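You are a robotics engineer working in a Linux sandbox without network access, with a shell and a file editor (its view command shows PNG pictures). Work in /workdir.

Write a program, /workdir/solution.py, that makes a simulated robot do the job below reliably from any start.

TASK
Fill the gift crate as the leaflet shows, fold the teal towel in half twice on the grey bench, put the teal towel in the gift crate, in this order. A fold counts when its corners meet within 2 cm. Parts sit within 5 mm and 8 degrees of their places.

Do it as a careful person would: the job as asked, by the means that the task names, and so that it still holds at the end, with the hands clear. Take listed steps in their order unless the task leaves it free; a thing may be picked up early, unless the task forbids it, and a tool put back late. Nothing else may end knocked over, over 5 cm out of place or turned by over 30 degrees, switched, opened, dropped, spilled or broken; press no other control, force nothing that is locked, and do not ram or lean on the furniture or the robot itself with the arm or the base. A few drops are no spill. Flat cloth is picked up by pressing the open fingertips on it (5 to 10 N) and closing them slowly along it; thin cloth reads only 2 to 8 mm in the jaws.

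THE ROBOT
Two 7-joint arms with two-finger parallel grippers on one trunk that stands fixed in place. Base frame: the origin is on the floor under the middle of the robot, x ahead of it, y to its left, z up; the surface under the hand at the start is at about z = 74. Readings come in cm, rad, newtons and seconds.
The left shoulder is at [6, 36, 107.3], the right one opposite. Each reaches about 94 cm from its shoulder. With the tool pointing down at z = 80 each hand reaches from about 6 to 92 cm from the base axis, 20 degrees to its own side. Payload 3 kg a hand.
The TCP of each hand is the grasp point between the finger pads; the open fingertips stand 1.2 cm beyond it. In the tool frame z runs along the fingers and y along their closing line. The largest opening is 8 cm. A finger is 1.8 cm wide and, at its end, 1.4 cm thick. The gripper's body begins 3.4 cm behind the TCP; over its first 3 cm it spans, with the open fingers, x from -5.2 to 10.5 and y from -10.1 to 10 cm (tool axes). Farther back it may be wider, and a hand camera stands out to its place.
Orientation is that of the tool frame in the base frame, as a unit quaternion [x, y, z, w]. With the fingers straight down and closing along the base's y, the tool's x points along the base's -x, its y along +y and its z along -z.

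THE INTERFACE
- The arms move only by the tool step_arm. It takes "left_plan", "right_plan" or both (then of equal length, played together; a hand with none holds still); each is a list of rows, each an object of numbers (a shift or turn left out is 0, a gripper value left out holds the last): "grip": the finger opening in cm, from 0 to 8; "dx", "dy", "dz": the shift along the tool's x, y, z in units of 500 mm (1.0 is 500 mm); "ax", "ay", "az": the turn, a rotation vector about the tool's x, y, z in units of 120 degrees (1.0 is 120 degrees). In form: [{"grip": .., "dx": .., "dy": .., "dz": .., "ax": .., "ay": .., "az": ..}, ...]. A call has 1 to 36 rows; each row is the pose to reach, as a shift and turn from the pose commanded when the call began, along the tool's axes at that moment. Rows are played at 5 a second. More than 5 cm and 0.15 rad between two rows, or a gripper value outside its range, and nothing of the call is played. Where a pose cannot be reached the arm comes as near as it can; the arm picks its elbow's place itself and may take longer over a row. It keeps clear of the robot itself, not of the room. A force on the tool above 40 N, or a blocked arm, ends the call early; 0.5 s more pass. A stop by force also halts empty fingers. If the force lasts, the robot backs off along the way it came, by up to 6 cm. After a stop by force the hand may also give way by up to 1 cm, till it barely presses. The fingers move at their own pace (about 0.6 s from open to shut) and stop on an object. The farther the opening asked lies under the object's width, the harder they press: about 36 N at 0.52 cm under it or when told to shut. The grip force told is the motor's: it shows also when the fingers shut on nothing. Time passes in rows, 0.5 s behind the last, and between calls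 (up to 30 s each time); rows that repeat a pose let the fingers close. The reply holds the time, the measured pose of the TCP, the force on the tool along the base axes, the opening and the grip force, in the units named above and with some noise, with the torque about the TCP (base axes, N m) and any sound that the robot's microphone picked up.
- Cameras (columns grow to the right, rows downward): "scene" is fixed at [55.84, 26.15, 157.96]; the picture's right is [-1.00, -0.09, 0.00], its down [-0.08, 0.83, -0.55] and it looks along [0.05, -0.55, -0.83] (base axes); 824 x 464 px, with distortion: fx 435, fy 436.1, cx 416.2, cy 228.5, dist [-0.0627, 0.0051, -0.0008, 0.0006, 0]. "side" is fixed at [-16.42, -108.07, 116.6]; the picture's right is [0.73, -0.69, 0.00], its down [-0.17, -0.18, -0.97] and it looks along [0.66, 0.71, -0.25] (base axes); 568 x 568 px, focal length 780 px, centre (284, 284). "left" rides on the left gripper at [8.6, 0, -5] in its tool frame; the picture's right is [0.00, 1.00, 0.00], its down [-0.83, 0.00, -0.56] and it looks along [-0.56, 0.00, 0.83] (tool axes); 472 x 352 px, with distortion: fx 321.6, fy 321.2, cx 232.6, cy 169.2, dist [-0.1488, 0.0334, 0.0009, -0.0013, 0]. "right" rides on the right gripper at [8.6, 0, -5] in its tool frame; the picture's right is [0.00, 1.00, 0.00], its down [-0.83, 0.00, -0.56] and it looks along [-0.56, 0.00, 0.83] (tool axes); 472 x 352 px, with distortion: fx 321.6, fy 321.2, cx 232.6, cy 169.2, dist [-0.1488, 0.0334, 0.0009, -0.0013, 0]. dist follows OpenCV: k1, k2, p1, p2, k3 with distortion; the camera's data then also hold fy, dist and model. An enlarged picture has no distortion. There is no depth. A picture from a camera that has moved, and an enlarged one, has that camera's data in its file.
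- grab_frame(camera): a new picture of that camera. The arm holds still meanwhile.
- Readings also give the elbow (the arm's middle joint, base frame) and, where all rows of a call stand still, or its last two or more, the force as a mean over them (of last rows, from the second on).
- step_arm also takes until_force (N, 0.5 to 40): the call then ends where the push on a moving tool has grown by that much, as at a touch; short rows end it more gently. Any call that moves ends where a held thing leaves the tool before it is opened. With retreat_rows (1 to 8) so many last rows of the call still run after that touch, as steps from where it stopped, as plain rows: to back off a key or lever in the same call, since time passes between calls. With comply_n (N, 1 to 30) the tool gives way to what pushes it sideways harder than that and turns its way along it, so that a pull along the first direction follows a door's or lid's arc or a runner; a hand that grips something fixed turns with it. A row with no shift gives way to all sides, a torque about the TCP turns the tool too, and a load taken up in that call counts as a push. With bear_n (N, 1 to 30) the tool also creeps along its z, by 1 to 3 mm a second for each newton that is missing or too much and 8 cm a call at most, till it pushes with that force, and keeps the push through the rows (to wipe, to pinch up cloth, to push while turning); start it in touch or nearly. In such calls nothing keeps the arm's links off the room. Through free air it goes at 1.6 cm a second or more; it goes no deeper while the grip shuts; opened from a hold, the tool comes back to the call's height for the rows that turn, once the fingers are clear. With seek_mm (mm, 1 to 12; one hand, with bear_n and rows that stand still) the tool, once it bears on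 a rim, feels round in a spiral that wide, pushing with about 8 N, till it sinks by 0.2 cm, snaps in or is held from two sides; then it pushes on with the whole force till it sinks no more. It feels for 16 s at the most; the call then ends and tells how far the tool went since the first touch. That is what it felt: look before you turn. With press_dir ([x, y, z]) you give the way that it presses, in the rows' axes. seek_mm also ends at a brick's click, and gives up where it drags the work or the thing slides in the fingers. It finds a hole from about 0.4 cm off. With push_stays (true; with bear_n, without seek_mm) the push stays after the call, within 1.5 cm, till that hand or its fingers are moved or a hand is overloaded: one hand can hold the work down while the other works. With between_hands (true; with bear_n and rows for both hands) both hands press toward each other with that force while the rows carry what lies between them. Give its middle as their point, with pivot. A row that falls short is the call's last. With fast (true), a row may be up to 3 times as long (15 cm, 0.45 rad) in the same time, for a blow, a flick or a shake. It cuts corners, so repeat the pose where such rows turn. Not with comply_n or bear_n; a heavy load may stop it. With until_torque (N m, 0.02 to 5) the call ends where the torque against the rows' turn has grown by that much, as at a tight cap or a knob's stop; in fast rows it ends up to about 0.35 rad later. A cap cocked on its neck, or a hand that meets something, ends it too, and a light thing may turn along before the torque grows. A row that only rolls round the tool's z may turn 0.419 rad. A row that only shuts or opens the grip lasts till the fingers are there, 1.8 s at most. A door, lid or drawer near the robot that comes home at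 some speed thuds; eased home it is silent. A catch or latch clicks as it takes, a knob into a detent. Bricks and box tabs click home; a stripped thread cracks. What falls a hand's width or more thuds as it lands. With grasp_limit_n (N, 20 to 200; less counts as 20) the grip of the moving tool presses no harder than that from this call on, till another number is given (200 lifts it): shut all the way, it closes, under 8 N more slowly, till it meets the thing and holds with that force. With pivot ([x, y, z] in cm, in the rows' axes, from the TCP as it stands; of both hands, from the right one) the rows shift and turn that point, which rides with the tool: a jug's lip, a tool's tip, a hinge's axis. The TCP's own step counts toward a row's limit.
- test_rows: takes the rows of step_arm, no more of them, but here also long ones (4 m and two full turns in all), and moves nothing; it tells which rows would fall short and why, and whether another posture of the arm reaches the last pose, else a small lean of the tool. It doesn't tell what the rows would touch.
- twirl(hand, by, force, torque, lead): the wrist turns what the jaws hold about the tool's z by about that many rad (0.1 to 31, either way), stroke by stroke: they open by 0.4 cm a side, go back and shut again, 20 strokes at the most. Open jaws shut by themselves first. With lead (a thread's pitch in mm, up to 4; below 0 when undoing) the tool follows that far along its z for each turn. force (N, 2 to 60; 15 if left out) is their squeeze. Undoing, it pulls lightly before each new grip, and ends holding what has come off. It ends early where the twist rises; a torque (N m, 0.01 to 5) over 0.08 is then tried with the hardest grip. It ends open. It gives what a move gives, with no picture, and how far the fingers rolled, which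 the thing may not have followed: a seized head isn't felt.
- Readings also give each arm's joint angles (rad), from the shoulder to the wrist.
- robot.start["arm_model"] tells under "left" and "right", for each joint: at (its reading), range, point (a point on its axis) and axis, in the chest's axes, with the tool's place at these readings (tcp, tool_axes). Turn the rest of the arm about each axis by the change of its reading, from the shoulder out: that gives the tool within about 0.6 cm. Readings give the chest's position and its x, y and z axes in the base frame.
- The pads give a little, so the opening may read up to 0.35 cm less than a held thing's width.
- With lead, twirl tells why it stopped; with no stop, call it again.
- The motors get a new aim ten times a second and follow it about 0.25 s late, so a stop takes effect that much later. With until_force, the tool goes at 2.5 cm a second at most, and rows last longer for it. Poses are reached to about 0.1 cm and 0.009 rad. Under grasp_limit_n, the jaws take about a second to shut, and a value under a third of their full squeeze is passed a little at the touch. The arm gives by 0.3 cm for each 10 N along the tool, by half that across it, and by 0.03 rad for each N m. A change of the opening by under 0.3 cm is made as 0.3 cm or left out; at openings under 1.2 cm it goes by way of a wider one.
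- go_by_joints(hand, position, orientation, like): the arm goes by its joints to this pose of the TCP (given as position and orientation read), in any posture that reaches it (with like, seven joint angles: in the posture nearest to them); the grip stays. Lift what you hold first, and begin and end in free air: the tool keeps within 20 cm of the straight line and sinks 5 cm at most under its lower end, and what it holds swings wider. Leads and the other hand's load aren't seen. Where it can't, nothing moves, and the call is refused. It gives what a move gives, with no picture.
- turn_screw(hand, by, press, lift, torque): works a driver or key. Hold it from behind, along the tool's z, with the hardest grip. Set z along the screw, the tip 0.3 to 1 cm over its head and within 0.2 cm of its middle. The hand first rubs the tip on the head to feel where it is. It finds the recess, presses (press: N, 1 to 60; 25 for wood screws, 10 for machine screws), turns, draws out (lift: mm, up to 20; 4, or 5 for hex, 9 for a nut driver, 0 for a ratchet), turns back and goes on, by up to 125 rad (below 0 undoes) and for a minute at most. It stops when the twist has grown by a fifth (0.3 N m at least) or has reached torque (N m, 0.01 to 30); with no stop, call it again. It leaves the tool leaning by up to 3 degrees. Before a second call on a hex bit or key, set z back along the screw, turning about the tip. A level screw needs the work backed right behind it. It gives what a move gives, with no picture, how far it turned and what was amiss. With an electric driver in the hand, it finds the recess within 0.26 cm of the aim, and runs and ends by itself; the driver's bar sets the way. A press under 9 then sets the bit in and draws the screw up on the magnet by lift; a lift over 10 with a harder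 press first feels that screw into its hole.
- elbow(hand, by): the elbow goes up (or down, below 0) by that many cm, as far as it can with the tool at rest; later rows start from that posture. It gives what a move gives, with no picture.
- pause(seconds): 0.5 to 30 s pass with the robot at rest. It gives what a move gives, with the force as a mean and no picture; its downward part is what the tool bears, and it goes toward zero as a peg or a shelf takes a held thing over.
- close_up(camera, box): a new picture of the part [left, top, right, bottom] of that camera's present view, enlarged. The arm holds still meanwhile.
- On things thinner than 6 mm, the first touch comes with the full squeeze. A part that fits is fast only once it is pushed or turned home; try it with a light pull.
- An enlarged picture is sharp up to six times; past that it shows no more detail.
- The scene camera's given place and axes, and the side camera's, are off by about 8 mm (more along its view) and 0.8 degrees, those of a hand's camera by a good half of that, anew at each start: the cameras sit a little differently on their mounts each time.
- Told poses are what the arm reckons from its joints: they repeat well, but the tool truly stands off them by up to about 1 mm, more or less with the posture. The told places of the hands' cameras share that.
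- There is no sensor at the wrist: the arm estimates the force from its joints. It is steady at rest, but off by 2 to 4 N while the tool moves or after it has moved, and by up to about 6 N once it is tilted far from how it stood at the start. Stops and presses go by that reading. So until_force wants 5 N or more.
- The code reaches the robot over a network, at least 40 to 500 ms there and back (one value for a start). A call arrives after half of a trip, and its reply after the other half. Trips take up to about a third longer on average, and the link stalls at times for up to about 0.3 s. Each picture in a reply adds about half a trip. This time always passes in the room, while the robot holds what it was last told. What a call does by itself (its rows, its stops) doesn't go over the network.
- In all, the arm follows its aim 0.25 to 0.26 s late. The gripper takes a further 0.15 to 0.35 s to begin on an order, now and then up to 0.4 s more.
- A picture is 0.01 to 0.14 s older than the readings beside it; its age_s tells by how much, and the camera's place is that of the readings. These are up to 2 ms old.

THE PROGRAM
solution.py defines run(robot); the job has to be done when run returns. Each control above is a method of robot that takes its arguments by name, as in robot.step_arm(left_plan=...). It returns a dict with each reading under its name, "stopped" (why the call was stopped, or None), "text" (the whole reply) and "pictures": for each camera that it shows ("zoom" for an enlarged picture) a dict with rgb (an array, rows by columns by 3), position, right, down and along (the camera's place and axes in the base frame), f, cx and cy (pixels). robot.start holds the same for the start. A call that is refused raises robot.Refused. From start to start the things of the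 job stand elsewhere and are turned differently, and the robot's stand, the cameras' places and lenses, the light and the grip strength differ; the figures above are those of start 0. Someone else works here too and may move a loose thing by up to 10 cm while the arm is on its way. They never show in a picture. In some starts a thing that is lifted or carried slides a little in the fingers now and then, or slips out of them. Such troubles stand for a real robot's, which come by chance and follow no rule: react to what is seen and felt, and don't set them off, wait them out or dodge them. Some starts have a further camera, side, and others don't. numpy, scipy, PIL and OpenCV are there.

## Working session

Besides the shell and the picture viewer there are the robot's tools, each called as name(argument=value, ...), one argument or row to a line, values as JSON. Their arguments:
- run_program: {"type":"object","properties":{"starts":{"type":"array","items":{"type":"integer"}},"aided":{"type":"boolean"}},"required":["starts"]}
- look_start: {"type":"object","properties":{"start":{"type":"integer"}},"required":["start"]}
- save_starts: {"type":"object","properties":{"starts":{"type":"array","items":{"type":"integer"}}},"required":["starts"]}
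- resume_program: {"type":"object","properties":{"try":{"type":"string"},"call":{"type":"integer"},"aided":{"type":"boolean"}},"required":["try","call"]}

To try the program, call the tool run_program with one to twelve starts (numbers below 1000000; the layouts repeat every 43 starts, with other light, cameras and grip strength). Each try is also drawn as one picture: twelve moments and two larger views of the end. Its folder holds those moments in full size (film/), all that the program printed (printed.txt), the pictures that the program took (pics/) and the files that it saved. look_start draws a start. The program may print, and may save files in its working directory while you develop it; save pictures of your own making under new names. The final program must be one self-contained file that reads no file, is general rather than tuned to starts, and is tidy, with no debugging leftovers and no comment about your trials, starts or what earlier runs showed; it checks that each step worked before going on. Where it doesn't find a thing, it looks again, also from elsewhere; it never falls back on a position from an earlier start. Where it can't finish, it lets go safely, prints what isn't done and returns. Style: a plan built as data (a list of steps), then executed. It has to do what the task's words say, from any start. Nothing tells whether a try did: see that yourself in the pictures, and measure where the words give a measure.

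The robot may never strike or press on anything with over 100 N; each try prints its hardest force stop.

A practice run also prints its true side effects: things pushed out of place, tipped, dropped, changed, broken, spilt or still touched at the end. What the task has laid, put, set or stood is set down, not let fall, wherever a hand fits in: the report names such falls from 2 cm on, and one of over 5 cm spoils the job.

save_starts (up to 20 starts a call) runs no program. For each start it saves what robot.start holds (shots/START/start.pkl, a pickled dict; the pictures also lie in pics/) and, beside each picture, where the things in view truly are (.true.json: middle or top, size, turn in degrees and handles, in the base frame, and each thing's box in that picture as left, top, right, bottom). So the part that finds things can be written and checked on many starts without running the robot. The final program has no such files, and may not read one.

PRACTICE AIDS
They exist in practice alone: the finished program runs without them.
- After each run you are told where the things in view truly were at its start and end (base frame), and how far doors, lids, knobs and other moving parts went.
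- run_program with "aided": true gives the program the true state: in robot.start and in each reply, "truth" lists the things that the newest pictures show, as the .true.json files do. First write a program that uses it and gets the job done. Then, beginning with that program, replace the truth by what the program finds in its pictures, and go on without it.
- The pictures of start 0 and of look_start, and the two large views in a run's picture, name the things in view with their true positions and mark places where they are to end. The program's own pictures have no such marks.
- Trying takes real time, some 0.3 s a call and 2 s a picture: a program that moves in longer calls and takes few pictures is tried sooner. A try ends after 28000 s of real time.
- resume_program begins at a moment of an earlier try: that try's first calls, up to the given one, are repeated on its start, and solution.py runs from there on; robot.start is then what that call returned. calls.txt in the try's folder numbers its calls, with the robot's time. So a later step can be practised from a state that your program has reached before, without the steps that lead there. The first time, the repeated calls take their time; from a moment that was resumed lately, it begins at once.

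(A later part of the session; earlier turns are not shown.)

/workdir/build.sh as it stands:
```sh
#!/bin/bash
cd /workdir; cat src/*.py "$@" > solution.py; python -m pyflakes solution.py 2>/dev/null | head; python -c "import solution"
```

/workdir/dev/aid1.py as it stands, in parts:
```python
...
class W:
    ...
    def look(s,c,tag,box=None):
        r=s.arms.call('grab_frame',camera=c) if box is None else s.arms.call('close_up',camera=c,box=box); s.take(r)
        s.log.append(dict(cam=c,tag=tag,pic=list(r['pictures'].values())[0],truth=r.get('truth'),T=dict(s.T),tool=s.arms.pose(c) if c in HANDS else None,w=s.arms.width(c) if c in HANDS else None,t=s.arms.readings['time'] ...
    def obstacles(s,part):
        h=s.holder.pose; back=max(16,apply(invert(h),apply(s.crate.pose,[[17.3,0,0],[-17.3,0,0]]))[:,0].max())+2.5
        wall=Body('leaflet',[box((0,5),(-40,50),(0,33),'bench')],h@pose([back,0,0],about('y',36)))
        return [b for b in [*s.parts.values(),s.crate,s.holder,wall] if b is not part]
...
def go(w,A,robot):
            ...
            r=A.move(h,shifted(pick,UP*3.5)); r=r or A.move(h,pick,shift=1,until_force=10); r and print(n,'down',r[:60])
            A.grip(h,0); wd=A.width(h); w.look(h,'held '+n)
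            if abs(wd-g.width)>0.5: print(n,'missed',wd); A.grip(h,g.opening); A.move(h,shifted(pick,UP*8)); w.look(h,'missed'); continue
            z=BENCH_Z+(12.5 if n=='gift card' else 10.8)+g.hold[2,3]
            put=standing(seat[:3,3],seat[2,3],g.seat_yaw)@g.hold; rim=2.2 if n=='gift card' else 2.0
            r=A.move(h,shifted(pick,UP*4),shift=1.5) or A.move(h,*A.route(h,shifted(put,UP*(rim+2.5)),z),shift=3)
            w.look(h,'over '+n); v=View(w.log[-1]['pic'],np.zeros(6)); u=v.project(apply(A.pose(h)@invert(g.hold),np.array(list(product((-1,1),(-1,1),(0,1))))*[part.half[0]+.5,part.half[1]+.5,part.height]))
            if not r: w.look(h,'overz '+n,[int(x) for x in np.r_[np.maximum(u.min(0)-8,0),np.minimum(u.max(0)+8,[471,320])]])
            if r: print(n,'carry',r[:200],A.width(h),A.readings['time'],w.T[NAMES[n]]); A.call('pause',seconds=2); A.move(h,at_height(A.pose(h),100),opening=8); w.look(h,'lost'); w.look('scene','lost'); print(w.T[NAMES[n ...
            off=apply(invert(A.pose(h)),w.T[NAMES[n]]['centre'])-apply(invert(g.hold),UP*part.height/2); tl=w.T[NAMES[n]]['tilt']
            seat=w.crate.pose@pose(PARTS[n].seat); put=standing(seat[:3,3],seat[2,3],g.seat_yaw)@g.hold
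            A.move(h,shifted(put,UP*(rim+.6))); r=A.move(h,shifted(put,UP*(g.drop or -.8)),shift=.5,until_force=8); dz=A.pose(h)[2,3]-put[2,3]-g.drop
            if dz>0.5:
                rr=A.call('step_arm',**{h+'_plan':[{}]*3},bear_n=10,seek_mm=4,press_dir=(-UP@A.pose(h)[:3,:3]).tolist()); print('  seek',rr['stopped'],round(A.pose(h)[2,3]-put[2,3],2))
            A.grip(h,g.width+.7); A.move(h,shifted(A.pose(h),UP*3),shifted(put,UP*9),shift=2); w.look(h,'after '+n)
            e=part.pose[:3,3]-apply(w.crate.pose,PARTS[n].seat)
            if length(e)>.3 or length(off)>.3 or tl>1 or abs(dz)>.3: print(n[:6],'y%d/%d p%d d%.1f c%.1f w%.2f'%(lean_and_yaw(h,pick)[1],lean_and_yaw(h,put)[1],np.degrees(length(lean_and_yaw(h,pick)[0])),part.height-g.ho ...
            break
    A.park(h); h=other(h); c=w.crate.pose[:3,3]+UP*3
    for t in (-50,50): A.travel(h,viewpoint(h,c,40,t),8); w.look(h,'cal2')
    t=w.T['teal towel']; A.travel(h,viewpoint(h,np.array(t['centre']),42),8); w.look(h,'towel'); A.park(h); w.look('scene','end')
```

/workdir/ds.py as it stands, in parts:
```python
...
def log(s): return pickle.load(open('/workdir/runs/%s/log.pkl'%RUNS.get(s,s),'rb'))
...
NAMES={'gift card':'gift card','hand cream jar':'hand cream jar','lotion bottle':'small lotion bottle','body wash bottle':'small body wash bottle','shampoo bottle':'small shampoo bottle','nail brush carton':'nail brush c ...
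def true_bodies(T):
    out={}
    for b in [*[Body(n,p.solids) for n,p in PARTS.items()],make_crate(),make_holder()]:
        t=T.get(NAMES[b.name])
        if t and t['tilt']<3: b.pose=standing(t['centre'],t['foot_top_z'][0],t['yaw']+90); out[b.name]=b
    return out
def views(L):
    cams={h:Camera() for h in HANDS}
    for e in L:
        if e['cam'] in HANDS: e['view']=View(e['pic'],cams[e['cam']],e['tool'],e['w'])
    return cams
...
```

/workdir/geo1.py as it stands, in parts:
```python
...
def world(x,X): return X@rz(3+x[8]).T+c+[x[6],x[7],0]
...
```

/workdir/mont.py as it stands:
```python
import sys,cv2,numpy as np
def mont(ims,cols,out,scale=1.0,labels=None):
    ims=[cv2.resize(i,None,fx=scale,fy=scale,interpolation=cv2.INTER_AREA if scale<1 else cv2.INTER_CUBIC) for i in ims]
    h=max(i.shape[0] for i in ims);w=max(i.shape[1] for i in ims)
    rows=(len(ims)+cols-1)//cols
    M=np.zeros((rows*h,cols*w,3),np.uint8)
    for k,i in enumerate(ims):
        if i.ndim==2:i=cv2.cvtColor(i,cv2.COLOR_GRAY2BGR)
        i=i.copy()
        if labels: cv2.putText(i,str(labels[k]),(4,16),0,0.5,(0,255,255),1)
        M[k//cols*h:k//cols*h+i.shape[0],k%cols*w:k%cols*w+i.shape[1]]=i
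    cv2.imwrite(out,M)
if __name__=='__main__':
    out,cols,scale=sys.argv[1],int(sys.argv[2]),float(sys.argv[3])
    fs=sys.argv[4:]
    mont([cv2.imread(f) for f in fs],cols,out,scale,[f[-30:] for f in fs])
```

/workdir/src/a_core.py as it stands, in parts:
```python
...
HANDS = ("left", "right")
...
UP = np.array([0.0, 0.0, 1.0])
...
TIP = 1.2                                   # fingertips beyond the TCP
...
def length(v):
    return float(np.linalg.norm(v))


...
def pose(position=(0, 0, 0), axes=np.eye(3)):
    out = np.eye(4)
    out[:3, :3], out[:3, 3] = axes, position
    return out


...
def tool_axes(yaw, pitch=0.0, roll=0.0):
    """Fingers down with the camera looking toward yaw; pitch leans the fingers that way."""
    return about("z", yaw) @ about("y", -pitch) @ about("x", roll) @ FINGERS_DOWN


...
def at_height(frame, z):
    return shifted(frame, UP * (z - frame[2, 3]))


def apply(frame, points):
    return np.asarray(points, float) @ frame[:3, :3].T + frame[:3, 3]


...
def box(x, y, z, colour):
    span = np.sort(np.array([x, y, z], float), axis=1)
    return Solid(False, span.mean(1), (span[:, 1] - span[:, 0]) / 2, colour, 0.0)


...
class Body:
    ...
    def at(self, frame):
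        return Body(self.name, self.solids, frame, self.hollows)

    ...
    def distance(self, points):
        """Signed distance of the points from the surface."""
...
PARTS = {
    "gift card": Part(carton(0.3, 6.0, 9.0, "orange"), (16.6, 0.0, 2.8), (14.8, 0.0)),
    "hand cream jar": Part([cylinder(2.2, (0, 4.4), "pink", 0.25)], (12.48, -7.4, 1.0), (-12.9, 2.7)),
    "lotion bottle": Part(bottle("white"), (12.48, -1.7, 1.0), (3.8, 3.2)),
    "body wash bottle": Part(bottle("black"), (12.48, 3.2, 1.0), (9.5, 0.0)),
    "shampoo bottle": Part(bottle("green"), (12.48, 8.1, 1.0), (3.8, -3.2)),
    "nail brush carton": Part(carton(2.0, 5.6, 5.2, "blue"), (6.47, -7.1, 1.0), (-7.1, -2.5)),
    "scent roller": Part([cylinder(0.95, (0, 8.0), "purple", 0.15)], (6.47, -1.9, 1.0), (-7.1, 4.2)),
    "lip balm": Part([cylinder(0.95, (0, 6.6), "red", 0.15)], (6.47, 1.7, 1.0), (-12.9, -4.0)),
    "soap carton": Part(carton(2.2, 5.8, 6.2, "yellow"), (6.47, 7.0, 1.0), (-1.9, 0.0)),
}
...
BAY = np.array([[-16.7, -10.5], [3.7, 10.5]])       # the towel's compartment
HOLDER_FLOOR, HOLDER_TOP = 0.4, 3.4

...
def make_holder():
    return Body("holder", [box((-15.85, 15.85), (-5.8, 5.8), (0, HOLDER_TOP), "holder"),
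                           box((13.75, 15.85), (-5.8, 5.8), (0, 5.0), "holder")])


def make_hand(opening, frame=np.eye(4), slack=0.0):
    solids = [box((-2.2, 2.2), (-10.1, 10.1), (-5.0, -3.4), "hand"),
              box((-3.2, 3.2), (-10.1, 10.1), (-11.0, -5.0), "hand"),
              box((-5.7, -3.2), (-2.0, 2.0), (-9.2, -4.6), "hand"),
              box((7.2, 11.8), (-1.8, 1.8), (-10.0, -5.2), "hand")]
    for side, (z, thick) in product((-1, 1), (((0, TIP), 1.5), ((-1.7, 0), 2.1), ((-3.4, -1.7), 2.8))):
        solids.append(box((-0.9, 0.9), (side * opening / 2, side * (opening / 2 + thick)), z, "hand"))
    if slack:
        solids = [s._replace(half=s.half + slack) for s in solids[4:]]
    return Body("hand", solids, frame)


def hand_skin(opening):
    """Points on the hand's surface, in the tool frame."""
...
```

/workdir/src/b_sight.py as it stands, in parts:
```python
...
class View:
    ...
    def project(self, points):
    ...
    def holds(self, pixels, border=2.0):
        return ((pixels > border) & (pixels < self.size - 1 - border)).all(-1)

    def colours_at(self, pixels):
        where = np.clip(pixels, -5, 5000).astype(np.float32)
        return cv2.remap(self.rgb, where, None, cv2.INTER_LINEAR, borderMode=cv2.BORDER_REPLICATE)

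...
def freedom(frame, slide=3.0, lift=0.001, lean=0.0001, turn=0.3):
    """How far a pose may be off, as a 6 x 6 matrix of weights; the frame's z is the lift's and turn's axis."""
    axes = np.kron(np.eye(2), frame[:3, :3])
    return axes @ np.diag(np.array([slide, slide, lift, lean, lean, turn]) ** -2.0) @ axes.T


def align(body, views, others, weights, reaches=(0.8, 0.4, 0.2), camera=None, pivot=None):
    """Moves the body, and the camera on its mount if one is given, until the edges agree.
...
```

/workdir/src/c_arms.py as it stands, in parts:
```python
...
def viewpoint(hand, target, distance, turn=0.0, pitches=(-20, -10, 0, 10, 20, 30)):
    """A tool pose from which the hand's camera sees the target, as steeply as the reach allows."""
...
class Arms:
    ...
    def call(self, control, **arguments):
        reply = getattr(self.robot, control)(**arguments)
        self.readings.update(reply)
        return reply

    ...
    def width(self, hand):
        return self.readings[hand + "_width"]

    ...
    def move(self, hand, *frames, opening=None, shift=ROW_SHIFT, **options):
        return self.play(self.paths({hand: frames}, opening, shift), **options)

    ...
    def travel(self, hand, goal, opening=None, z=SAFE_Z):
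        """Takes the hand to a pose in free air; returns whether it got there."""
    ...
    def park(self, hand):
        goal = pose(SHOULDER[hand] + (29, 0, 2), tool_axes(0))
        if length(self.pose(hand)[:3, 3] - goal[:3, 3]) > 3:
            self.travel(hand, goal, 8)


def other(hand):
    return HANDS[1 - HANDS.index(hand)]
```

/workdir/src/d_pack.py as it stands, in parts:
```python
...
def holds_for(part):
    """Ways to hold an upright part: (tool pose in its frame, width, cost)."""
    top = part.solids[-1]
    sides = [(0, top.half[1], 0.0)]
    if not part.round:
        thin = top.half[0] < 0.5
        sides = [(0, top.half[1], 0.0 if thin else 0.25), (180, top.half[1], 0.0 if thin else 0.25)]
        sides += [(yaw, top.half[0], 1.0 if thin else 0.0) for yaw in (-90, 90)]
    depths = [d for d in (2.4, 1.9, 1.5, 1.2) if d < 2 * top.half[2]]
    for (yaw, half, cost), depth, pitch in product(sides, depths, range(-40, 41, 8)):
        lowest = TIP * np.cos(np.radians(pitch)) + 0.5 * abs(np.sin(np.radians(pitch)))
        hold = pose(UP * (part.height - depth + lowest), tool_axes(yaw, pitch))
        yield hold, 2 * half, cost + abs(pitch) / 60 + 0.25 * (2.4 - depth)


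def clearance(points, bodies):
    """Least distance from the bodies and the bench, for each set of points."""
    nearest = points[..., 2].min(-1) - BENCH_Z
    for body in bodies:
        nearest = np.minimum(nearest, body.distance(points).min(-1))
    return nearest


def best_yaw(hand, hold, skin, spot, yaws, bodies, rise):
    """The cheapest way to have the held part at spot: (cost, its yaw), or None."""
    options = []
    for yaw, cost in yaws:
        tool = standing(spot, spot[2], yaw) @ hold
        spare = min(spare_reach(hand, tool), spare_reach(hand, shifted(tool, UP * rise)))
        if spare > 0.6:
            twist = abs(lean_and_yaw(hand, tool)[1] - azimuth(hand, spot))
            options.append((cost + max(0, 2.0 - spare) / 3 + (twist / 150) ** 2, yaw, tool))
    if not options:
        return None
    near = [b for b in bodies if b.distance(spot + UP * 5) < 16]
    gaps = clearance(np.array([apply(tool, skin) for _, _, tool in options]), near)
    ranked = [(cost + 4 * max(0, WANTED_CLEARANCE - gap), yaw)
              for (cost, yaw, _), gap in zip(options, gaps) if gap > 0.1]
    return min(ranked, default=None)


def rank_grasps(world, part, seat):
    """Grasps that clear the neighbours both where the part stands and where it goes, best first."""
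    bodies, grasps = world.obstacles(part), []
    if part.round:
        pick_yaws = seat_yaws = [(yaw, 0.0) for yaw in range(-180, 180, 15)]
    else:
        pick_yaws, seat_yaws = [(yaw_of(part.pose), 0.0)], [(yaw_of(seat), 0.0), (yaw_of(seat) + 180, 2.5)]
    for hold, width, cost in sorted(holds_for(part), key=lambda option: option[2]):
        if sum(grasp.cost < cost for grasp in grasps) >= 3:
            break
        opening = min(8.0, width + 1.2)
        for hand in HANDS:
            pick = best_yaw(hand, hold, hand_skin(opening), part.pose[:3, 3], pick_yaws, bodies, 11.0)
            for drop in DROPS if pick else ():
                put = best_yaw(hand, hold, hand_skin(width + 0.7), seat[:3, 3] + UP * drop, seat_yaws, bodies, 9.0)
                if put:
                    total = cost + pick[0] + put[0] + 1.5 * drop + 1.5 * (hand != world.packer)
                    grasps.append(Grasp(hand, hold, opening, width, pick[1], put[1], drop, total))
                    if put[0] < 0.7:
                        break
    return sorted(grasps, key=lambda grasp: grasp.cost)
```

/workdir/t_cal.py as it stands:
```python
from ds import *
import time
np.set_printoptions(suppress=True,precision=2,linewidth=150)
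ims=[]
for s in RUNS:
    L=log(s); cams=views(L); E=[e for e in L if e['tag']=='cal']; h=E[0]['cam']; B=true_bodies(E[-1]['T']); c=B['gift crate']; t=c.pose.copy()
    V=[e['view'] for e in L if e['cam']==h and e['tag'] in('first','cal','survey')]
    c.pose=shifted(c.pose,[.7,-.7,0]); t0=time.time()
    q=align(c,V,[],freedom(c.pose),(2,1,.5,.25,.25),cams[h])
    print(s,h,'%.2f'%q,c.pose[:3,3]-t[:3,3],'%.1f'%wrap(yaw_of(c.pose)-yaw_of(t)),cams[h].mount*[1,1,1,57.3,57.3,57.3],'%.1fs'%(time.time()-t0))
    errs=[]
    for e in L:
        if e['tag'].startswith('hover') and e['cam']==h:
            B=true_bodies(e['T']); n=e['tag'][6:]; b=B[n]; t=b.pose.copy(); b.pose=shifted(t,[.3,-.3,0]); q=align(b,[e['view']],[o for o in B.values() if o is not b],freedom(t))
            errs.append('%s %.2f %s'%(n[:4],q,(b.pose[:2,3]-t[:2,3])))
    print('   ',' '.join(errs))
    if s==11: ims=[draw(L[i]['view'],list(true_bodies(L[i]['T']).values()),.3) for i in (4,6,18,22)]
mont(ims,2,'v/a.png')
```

View /workdir/v/a.png

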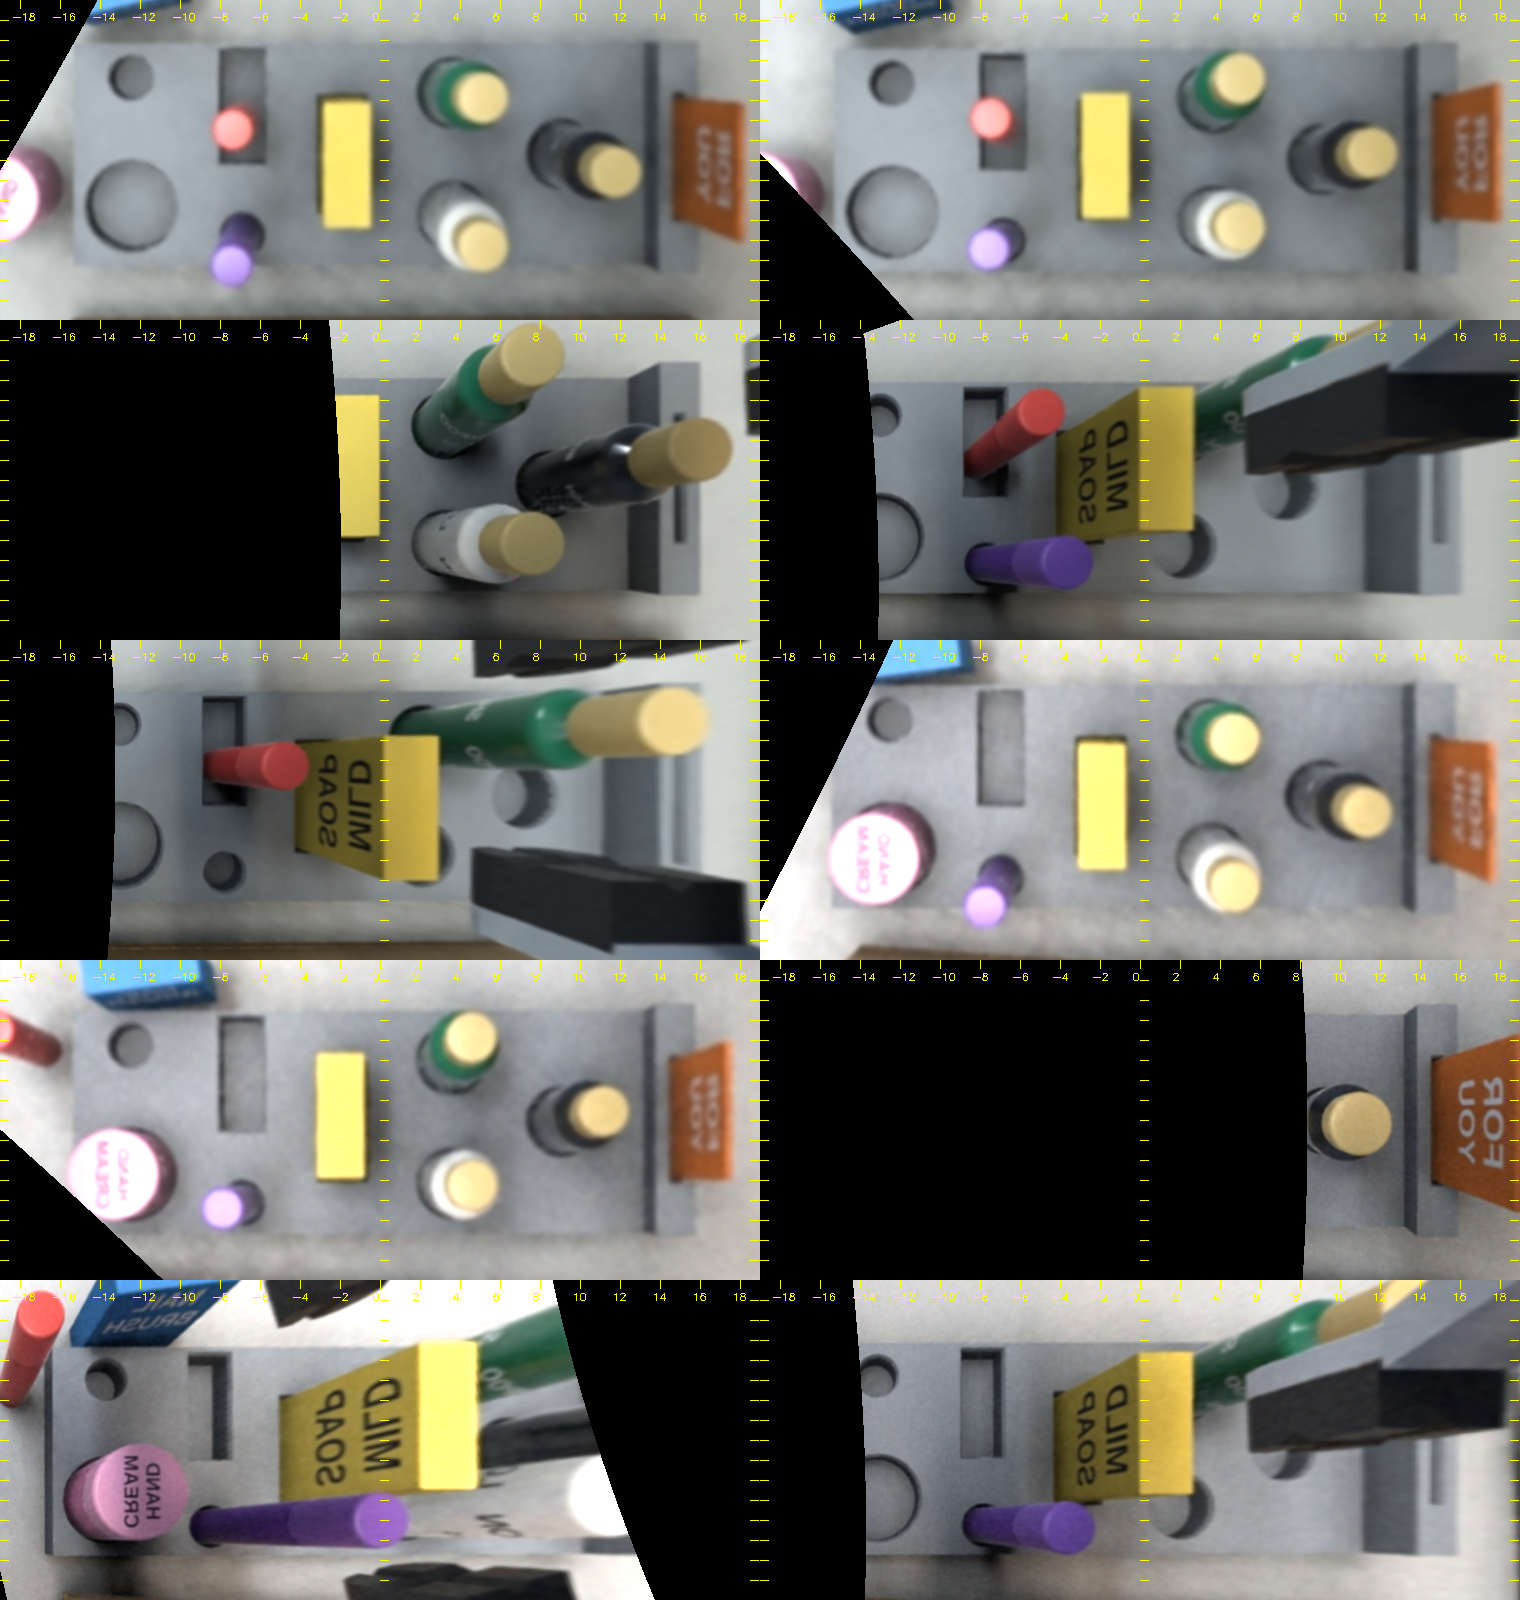

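View /workdir/v/b.png

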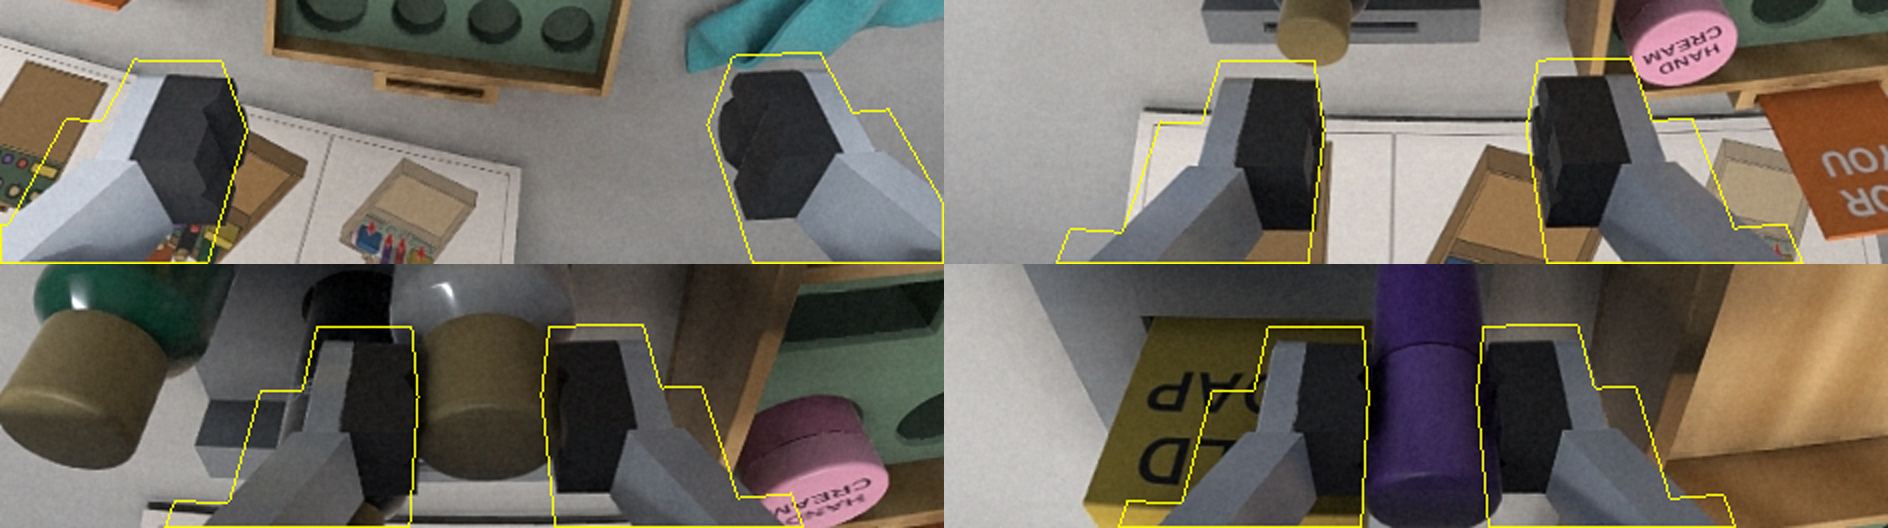

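```bash
cd /workdir && cat > t_h.py <<'E'
from ds import *
ims=[]
for s,idx in ((11,(6,18,38,43)),(36,(7,8,13,38))):
    L=log(s); cams=views(L); h='right'; B=true_bodies(L[5]['T']); c=B['gift crate']
    V=[e['view'] for e in L if e['cam']==h and e['tag'] in('first','cal','survey')]
    align(c,V,[],freedom(c.pose),(2,1,.5,.25,.25),cams[h])
    H=B['holder'].pose
    X,Y=np.meshgrid(np.arange(-19,19,.05),np.arange(-8,8,.05))
    for i in idx:
        v=L[i]['view']; P=apply(H,np.dstack([X,Y,X*0+1.6])); u=v.project(P); im=v.colours_at(u)[...,::-1]; im[~v.holds(u)]=0
        im=np.clip(im*1.4,0,255).astype(np.uint8).copy()
        px=lambda x,y:(int(round((x+19)*20)),int(round((y+8)*20)))
        cv2.rectangle(im,px(-15.85,-5.8),px(13.6,5.8),(0,255,255))
        for p in PARTS.values():
            h=p.solids[0].half+.2; x,y=p.stock
            if p.solids[0].round: cv2.circle(im,px(x,y),int(h[0]*20),(0,255,255))
            else: cv2.rectangle(im,px(x-h[0],y-h[1]),px(x+h[0],y+h[1]),(0,255,255))
        ims.append(im)
mont(ims,2,'v/a.png')
E
python t_h.py
```

```text
(no output)
```

View /workdir/v/a.png

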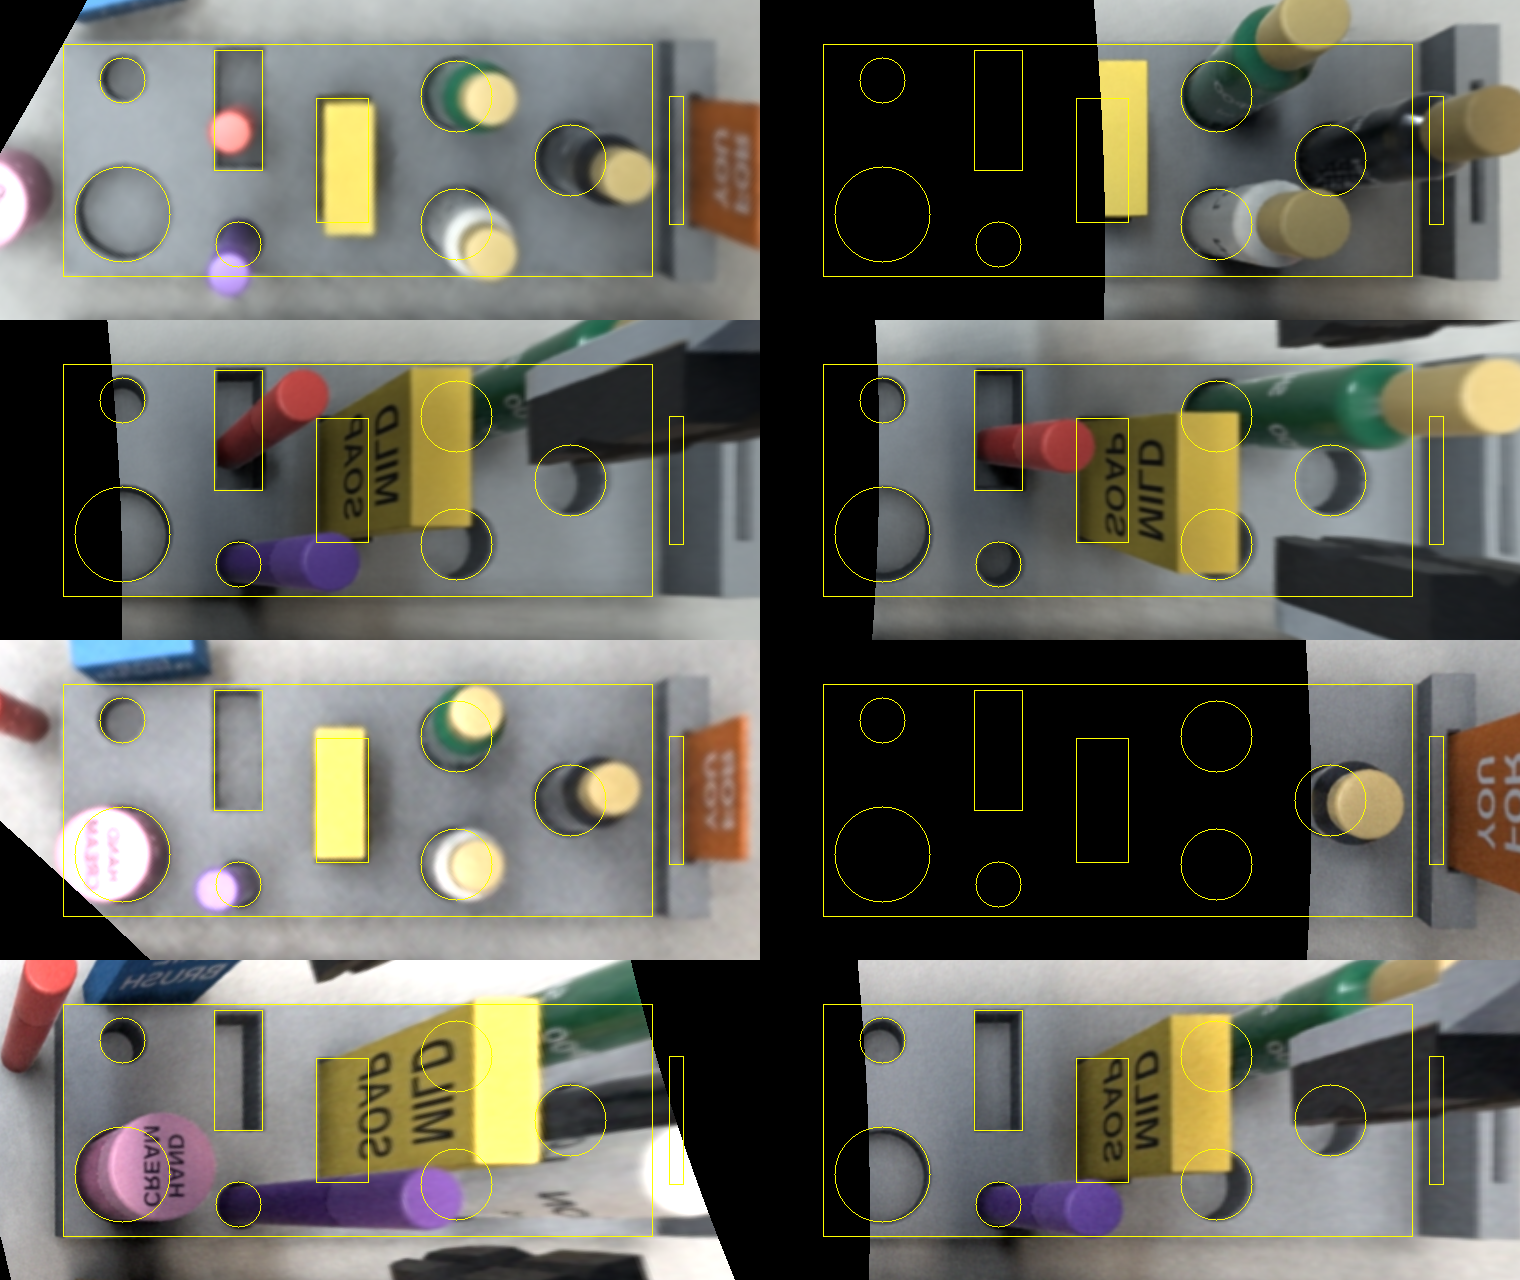

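```bash
cd /workdir
python - <<'E'
s=open('src/a_core.py').read()
s=s.replace("HOLDER_FLOOR, HOLDER_TOP = 0.4, 3.4","HOLDER_FLOOR, HOLDER_TOP = 0.4, 1.6")
s=s.replace('box((13.75, 15.85), (-5.8, 5.8), (0, 5.0), "holder")','box((13.85, 15.85), (-5.8, 5.8), (0, 3.4), "holder")')
s=s.replace("(((0, TIP), 1.5), ((-1.7, 0), 2.1), ((-3.4, -1.7), 2.8))","(((-0.2, TIP), 1.45), ((-1.5, -0.2), 2.0), ((-3.4, -1.5), 2.8))")
open('src/a_core.py','w').write(s)
s=open('src/d_pack.py').read()
a=s.index("    top = part.solids[-1]"); b=s.index("def clearance")
s=s[:a]+'''    top = part.solids[0]
    sides = [(0, top.half[1], 0.0)]
    if not part.round:
        thin = top.half[0] < 0.5
        sides = [(0, top.half[1], 0.0 if thin else 0.25), (180, top.half[1], 0.0 if thin else 0.25)]
        sides += [(yaw, top.half[0], 1.0 if thin else 0.0) for yaw in (-90, 90)]
    skin = hand_skin(8.0); skin = skin[skin[:, 2] <= -3.39]
    for (yaw, half, cost), depth, pitch in product(sides, (4.3, 3.7, 3.0, 2.4, 1.9, 1.5, 1.2), range(-40, 41, 8)):
        overlap = depth
        if len(part.solids) > 1:
            if 1.6 < depth < 3.5:
                continue
            half, overlap = (1.6, depth - 1.5) if depth > 2 else (1.1, depth)
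        lowest = TIP * np.cos(np.radians(pitch)) + 0.5 * abs(np.sin(np.radians(pitch)))
        hold = pose(UP * (part.height - depth + lowest), tool_axes(yaw, pitch))
        if depth < part.height - 0.5 and part.at(np.eye(4)).distance(apply(hold, skin)).min() > 0.25:
            yield hold, 2 * half, cost + abs(pitch) / 60 + 0.5 * max(0, 3.0 - overlap) ** 2 + 0.15 * (4.3 - overlap)


'''+s[b:]
open('src/d_pack.py','w').write(s)
s=open('dev/aid1.py').read()
s=s.replace("print(n,'carry',r[:200],A.width(h),A.readings['time'],w.T[NAMES[n]]); A.call('pause',seconds=2); A.move(h,at_height(A.pose(h),100),opening=8); w.look(h,'lost'); w.look('scene','lost'); print(w.T[NAMES[n]]); break",
"print(n,'carry d%.1f'%(part.height-g.hold[2,3]+1.2),r[:30],A.width(h),A.readings['time'],A.pose(h)[:3,3].round()); A.move(h,at_height(A.pose(h),100),opening=8); w.look(h,'lost '+n); [(A.travel(h,viewpoint(h,np.array(w.T[NAMES[n]]['centre']),30,t),8),w.look(h,'lostv '+n)) for t in (-60,0,60)]; t=w.T[NAMES[n]]; print('  ',t['centre'],t['tilt']); break")
s=s.replace("    A.park(h); h=other(h); c=w.crate.pose[:3,3]+UP*3\n","    A.travel(h,viewpoint(h,c,38,0),8); w.look(h,'full'); A.park(h); return\n")
s=s.replace("if length(e)>.3 or length(off)>.3 or tl>1 or abs(dz)>.3: print(","if length(e)>.3 or length(off)>.3 or tl>1 or abs(dz)>.3 or g.cost>1.6: print(")
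open('dev/aid1.py','w').write(s)
E
./build.sh dev/aid1.py; cat > t_g.py <<'E'
from ds import *
import time
for s in (11,17,23,33):
    L=log(s); B=true_bodies(L[7]['T'])
    class Wd: pass
    w=Wd(); w.parts={n:B[n] for n in PARTS}; w.crate=B['gift crate']; w.holder=B['holder']; w.packer=L[4]['cam']; w.obstacles=lambda p:S.W.obstacles(w,p)
    for n,p in w.parts.items():
        seat=w.crate.pose@pose(PARTS[n].seat); t0=time.time(); G=rank_grasps(w,p,seat); g=G[0]
        print(s,n[:8],g.hand,'d%.1f'%(p.height-g.hold[2,3]+1.2),'p%d'%np.degrees(np.arccos(-g.hold[2,2])),g.width,int(g.pick_yaw),int(g.seat_yaw),g.drop,'c%.1f'%g.cost,'%.1fs'%(time.time()-t0)); p.pose=seat
E
python t_g.py
```

```text
11 gift car right d4.3 p0 6.0 0 0 0.0 c0.0 0.1s
11 hand cre right d1.2 p0 4.4 0 15 1.15 c4.8 14.5s
11 lotion b right d4.2 p15 3.2 -30 45 0.0 c0.6 1.4s
11 body was right d4.2 p15 3.2 0 -45 0.0 c0.7 1.3s
11 shampoo  right d3.7 p0 3.2 0 75 0.0 c0.8 1.0s
11 nail bru right d1.9 p0 2.0 77 0 0.0 c1.6 2.3s
11 scent ro right d3.0 p0 1.9 0 60 0.0 c0.3 1.8s
11 lip balm right d1.9 p0 1.9 0 45 0.0 c1.4 9.5s
11 soap car right d1.5 p0 2.2 0 0 0.4 c2.7 4.0s
17 gift car right d2.9 p24 6.0 0 3 0.0 c2.2 0.7s
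17 hand cre right d1.1 p15 4.4 0 0 1.15 c5.5 4.0s
17 lotion b right d4.2 p15 3.2 -30 45 0.0 c0.7 0.8s
17 body was right d3.6 p32 3.2 -75 -45 0.0 c1.9 1.4s
17 shampoo  right d1.4 p32 2.2 0 -30 0.0 c2.2 2.1s
17 nail bru right d1.9 p0 2.0 -70 3 0.0 c1.5 1.0s
17 scent ro right d3.6 p7 1.9 0 60 0.0 c0.3 1.5s
17 lip balm right d1.8 p15 1.9 -15 60 0.0 c1.4 5.3s
17 soap car right d1.5 p0 2.2 0 3 0.4 c2.9 3.4s
23 gift car right d3.7 p0 0.3 0 -176 0.0 c1.6 1.4s
23 hand cre right d1.2 p0 4.4 0 30 1.15 c4.8 10.4s
23 lotion b right d3.7 p0 3.2 -30 15 0.0 c0.7 1.5s
23 body was right d4.2 p15 3.2 0 -45 0.0 c0.7 1.6s
23 shampoo  right d3.7 p0 3.2 -15 -45 0.0 c0.8 1.9s
23 nail bru right d1.2 p0 2.0 0 -176 0.0 c3.0 1.8s
23 scent ro right d3.6 p7 1.9 -30 60 0.0 c0.3 3.8s
23 lip balm right d1.8 p7 1.9 -15 60 0.0 c1.2 9.4s
23 soap car right d1.5 p0 2.2 0 -176 0.4 c2.8 4.4s
33 gift car left d2.9 p24 0.3 45 44 0.0 c2.2 1.2s
33 hand cre left d1.2 p0 4.4 15 -45 1.15 c5.0 8.8s
33 lotion b left d4.2 p15 3.2 0 75 0.0 c0.7 1.0s
33 body was left d4.2 p15 3.2 -45 0 0.0 c0.6 1.4s
33 shampoo  left d3.6 p7 3.2 -15 0 0.0 c0.9 0.9s
33 nail bru left d1.2 p0 2.0 45 44 0.0 c2.6 1.2s
33 scent ro left d3.0 p0 1.9 -15 -75 0.0 c0.4 2.1s
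33 lip balm left d1.9 p0 1.9 -30 0 0.0 c1.4 10.0s
33 soap car left d1.5 p0 2.2 45 44 0.4 c2.3 3.5s
```

```bash
cd /workdir && python - <<'E'
s=open('src/a_core.py').read()
a=s.index('    "scent roller": Part'); b=s.index('    "lip balm": Part'); c=s.index('    "soap carton": Part')
s=s[:a]+s[b:c]+s[a:b]+s[c:]
open('src/a_core.py','w').write(s)
s=open('src/d_pack.py').read()
s=s.replace("def best_yaw","from functools import lru_cache\nhand_skin=lru_cache(None)(hand_skin)\ndef best_yaw").replace("range(-180, 180, 15)","range(-90, 91, 15)").replace("range(-40, 41, 8)","(-16,0,16,24,32)").replace("for hand in HANDS:","for hand in [world.packer]:").replace(">= 3:",">= 1:")
open('src/d_pack.py','w').write(s)
E
./build.sh dev/aid1.py; python t_g.py | head -9; for s in 0 11 18 23 29 33 36 42; do echo == $s; grep -v '^ ' runs/026_start$s/printed.txt | cut -c1-110; done
```

```text
11 gift car right d4.3 p0 6.0 0 0 0.0 c0.0 0.0s
11 hand cre right d1.2 p0 4.4 0 15 1.15 c4.8 2.9s
11 lotion b right d4.2 p15 3.2 -30 45 0.0 c0.6 0.2s
11 body was right d4.2 p15 3.2 0 -45 0.0 c0.7 0.3s
11 shampoo  right d3.7 p0 3.2 0 75 0.0 c0.8 0.3s
11 nail bru right d1.9 p0 2.0 77 0 0.0 c1.6 0.6s
11 lip balm right d3.0 p0 1.9 45 15 0.0 c0.3 0.3s
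11 scent ro right d3.0 p0 1.9 0 60 0.0 c0.3 0.4s
11 soap car right d1.5 p0 2.2 0 0 0.4 c2.7 1.3s
== 0
gift c y0/-3 p0 d2.4 c0.0 w5.93 off [0.  0.1 1.7] 1 dr0.0 dz3.75 [-1.3 -9.1 -2.8] t61
lotion bottle carry stopped in row 5 (right hand): the held thing left the tool; the commanded pose is now the
{'name': 'small lotion bottle', 'centre': [67.8, -38.7, 78.2], 'size': [3.2, 3.2, 8.8], 'yaw': -52.0, 'tilt': 
nail b y-28/85 p0 d1.2 c0.6 w1.90 off [-0.1  0.   0.7] 0 dr0.0 dz0.71 [-0.  0.  0.] t188
lip balm carry stopped in row 4 (right hand): the held thing left the tool; the commanded pose is now the meas
{'name': 'lip balm', 'centre': [58.0, -43.9, 76.5], 'size': [1.9, 1.9, 6.6], 'yaw': 178.0, 'tilt': 89, 'foot_t
soap c y0/-5 p0 d1.5 c0.5 w5.75 off [0.  0.2 0. ] 0 dr0.0 dz1.94 [0.  0.1 0. ] t270
== 11
shampoo bottle carry stopped in row 3 (right hand): the held thing left the tool; the commanded pose is now th
{'name': 'small shampoo bottle', 'centre': [62.9, -42.6, 78.8], 'size': [3.2, 3.2, 8.8], 'yaw': -89.0, 'tilt':
lip ba y0/45 p0 d1.5 c0.3 w1.81 off [-0.1 -0.   0.4] 1 dr0.0 dz0.43 [-0.1  0.1  0. ] t165
== 18
== 23
gift c y-90/93 p0 d2.4 c1.5 w0.23 off [0.1 0.1 0. ] 0 dr0.0 dz2.17 [-0.   0.1  0. ] t65
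== 29
== 33
lotion y-14/15 p0 d1.5 c0.2 w2.11 off [ 0.  -0.1  0.1] 2 dr0.0 dz-0.04 [ 0.  -0.1  0. ] t81
nail brush carton carry stopped in row 3 (left hand): the held thing left the tool; the commanded pose is now 
{'name': 'nail brush carton', 'centre': [77.1, 10.6, 77.0], 'size': [5.6, 2.0, 5.2], 'yaw': -45.0, 'tilt': 0, 
== 36
shampoo bottle carry stopped in row 3 (right hand): the held thing left the tool; the commanded pose is now th
{'name': 'small shampoo bottle', 'centre': [63.0, -47.7, 78.8], 'size': [3.2, 3.2, 8.8], 'yaw': -95.0, 'tilt':
nail b y-6/93 p0 d1.2 c0.7 w1.91 off [-0.1  0.   0.3] 0 dr0.0 dz2.19 [0.2 0.1 0. ] t185
lip ba y-15/-45 p0 d1.5 c0.4 w1.80 off [ 0.1 -0.1  0.3] 0 dr0.0 dz0.31 [-0.1  0.1  0. ] t236
== 42
hand cream jar carry stopped in row 5 (right hand): the held thing left the tool; the commanded pose is now th
{'name': 'hand cream jar', 'centre': [35.3, -36.4, 77.3], 'size': [4.4, 4.4, 4.4], 'yaw': -99.0, 'tilt': 63, '
soap c y90/86 p0 d1.2 c0.9 w2.16 off [-0.   0.   0.8] 1 dr0.0 dz0.72 [ 0.1 -0.   0. ] t211
```

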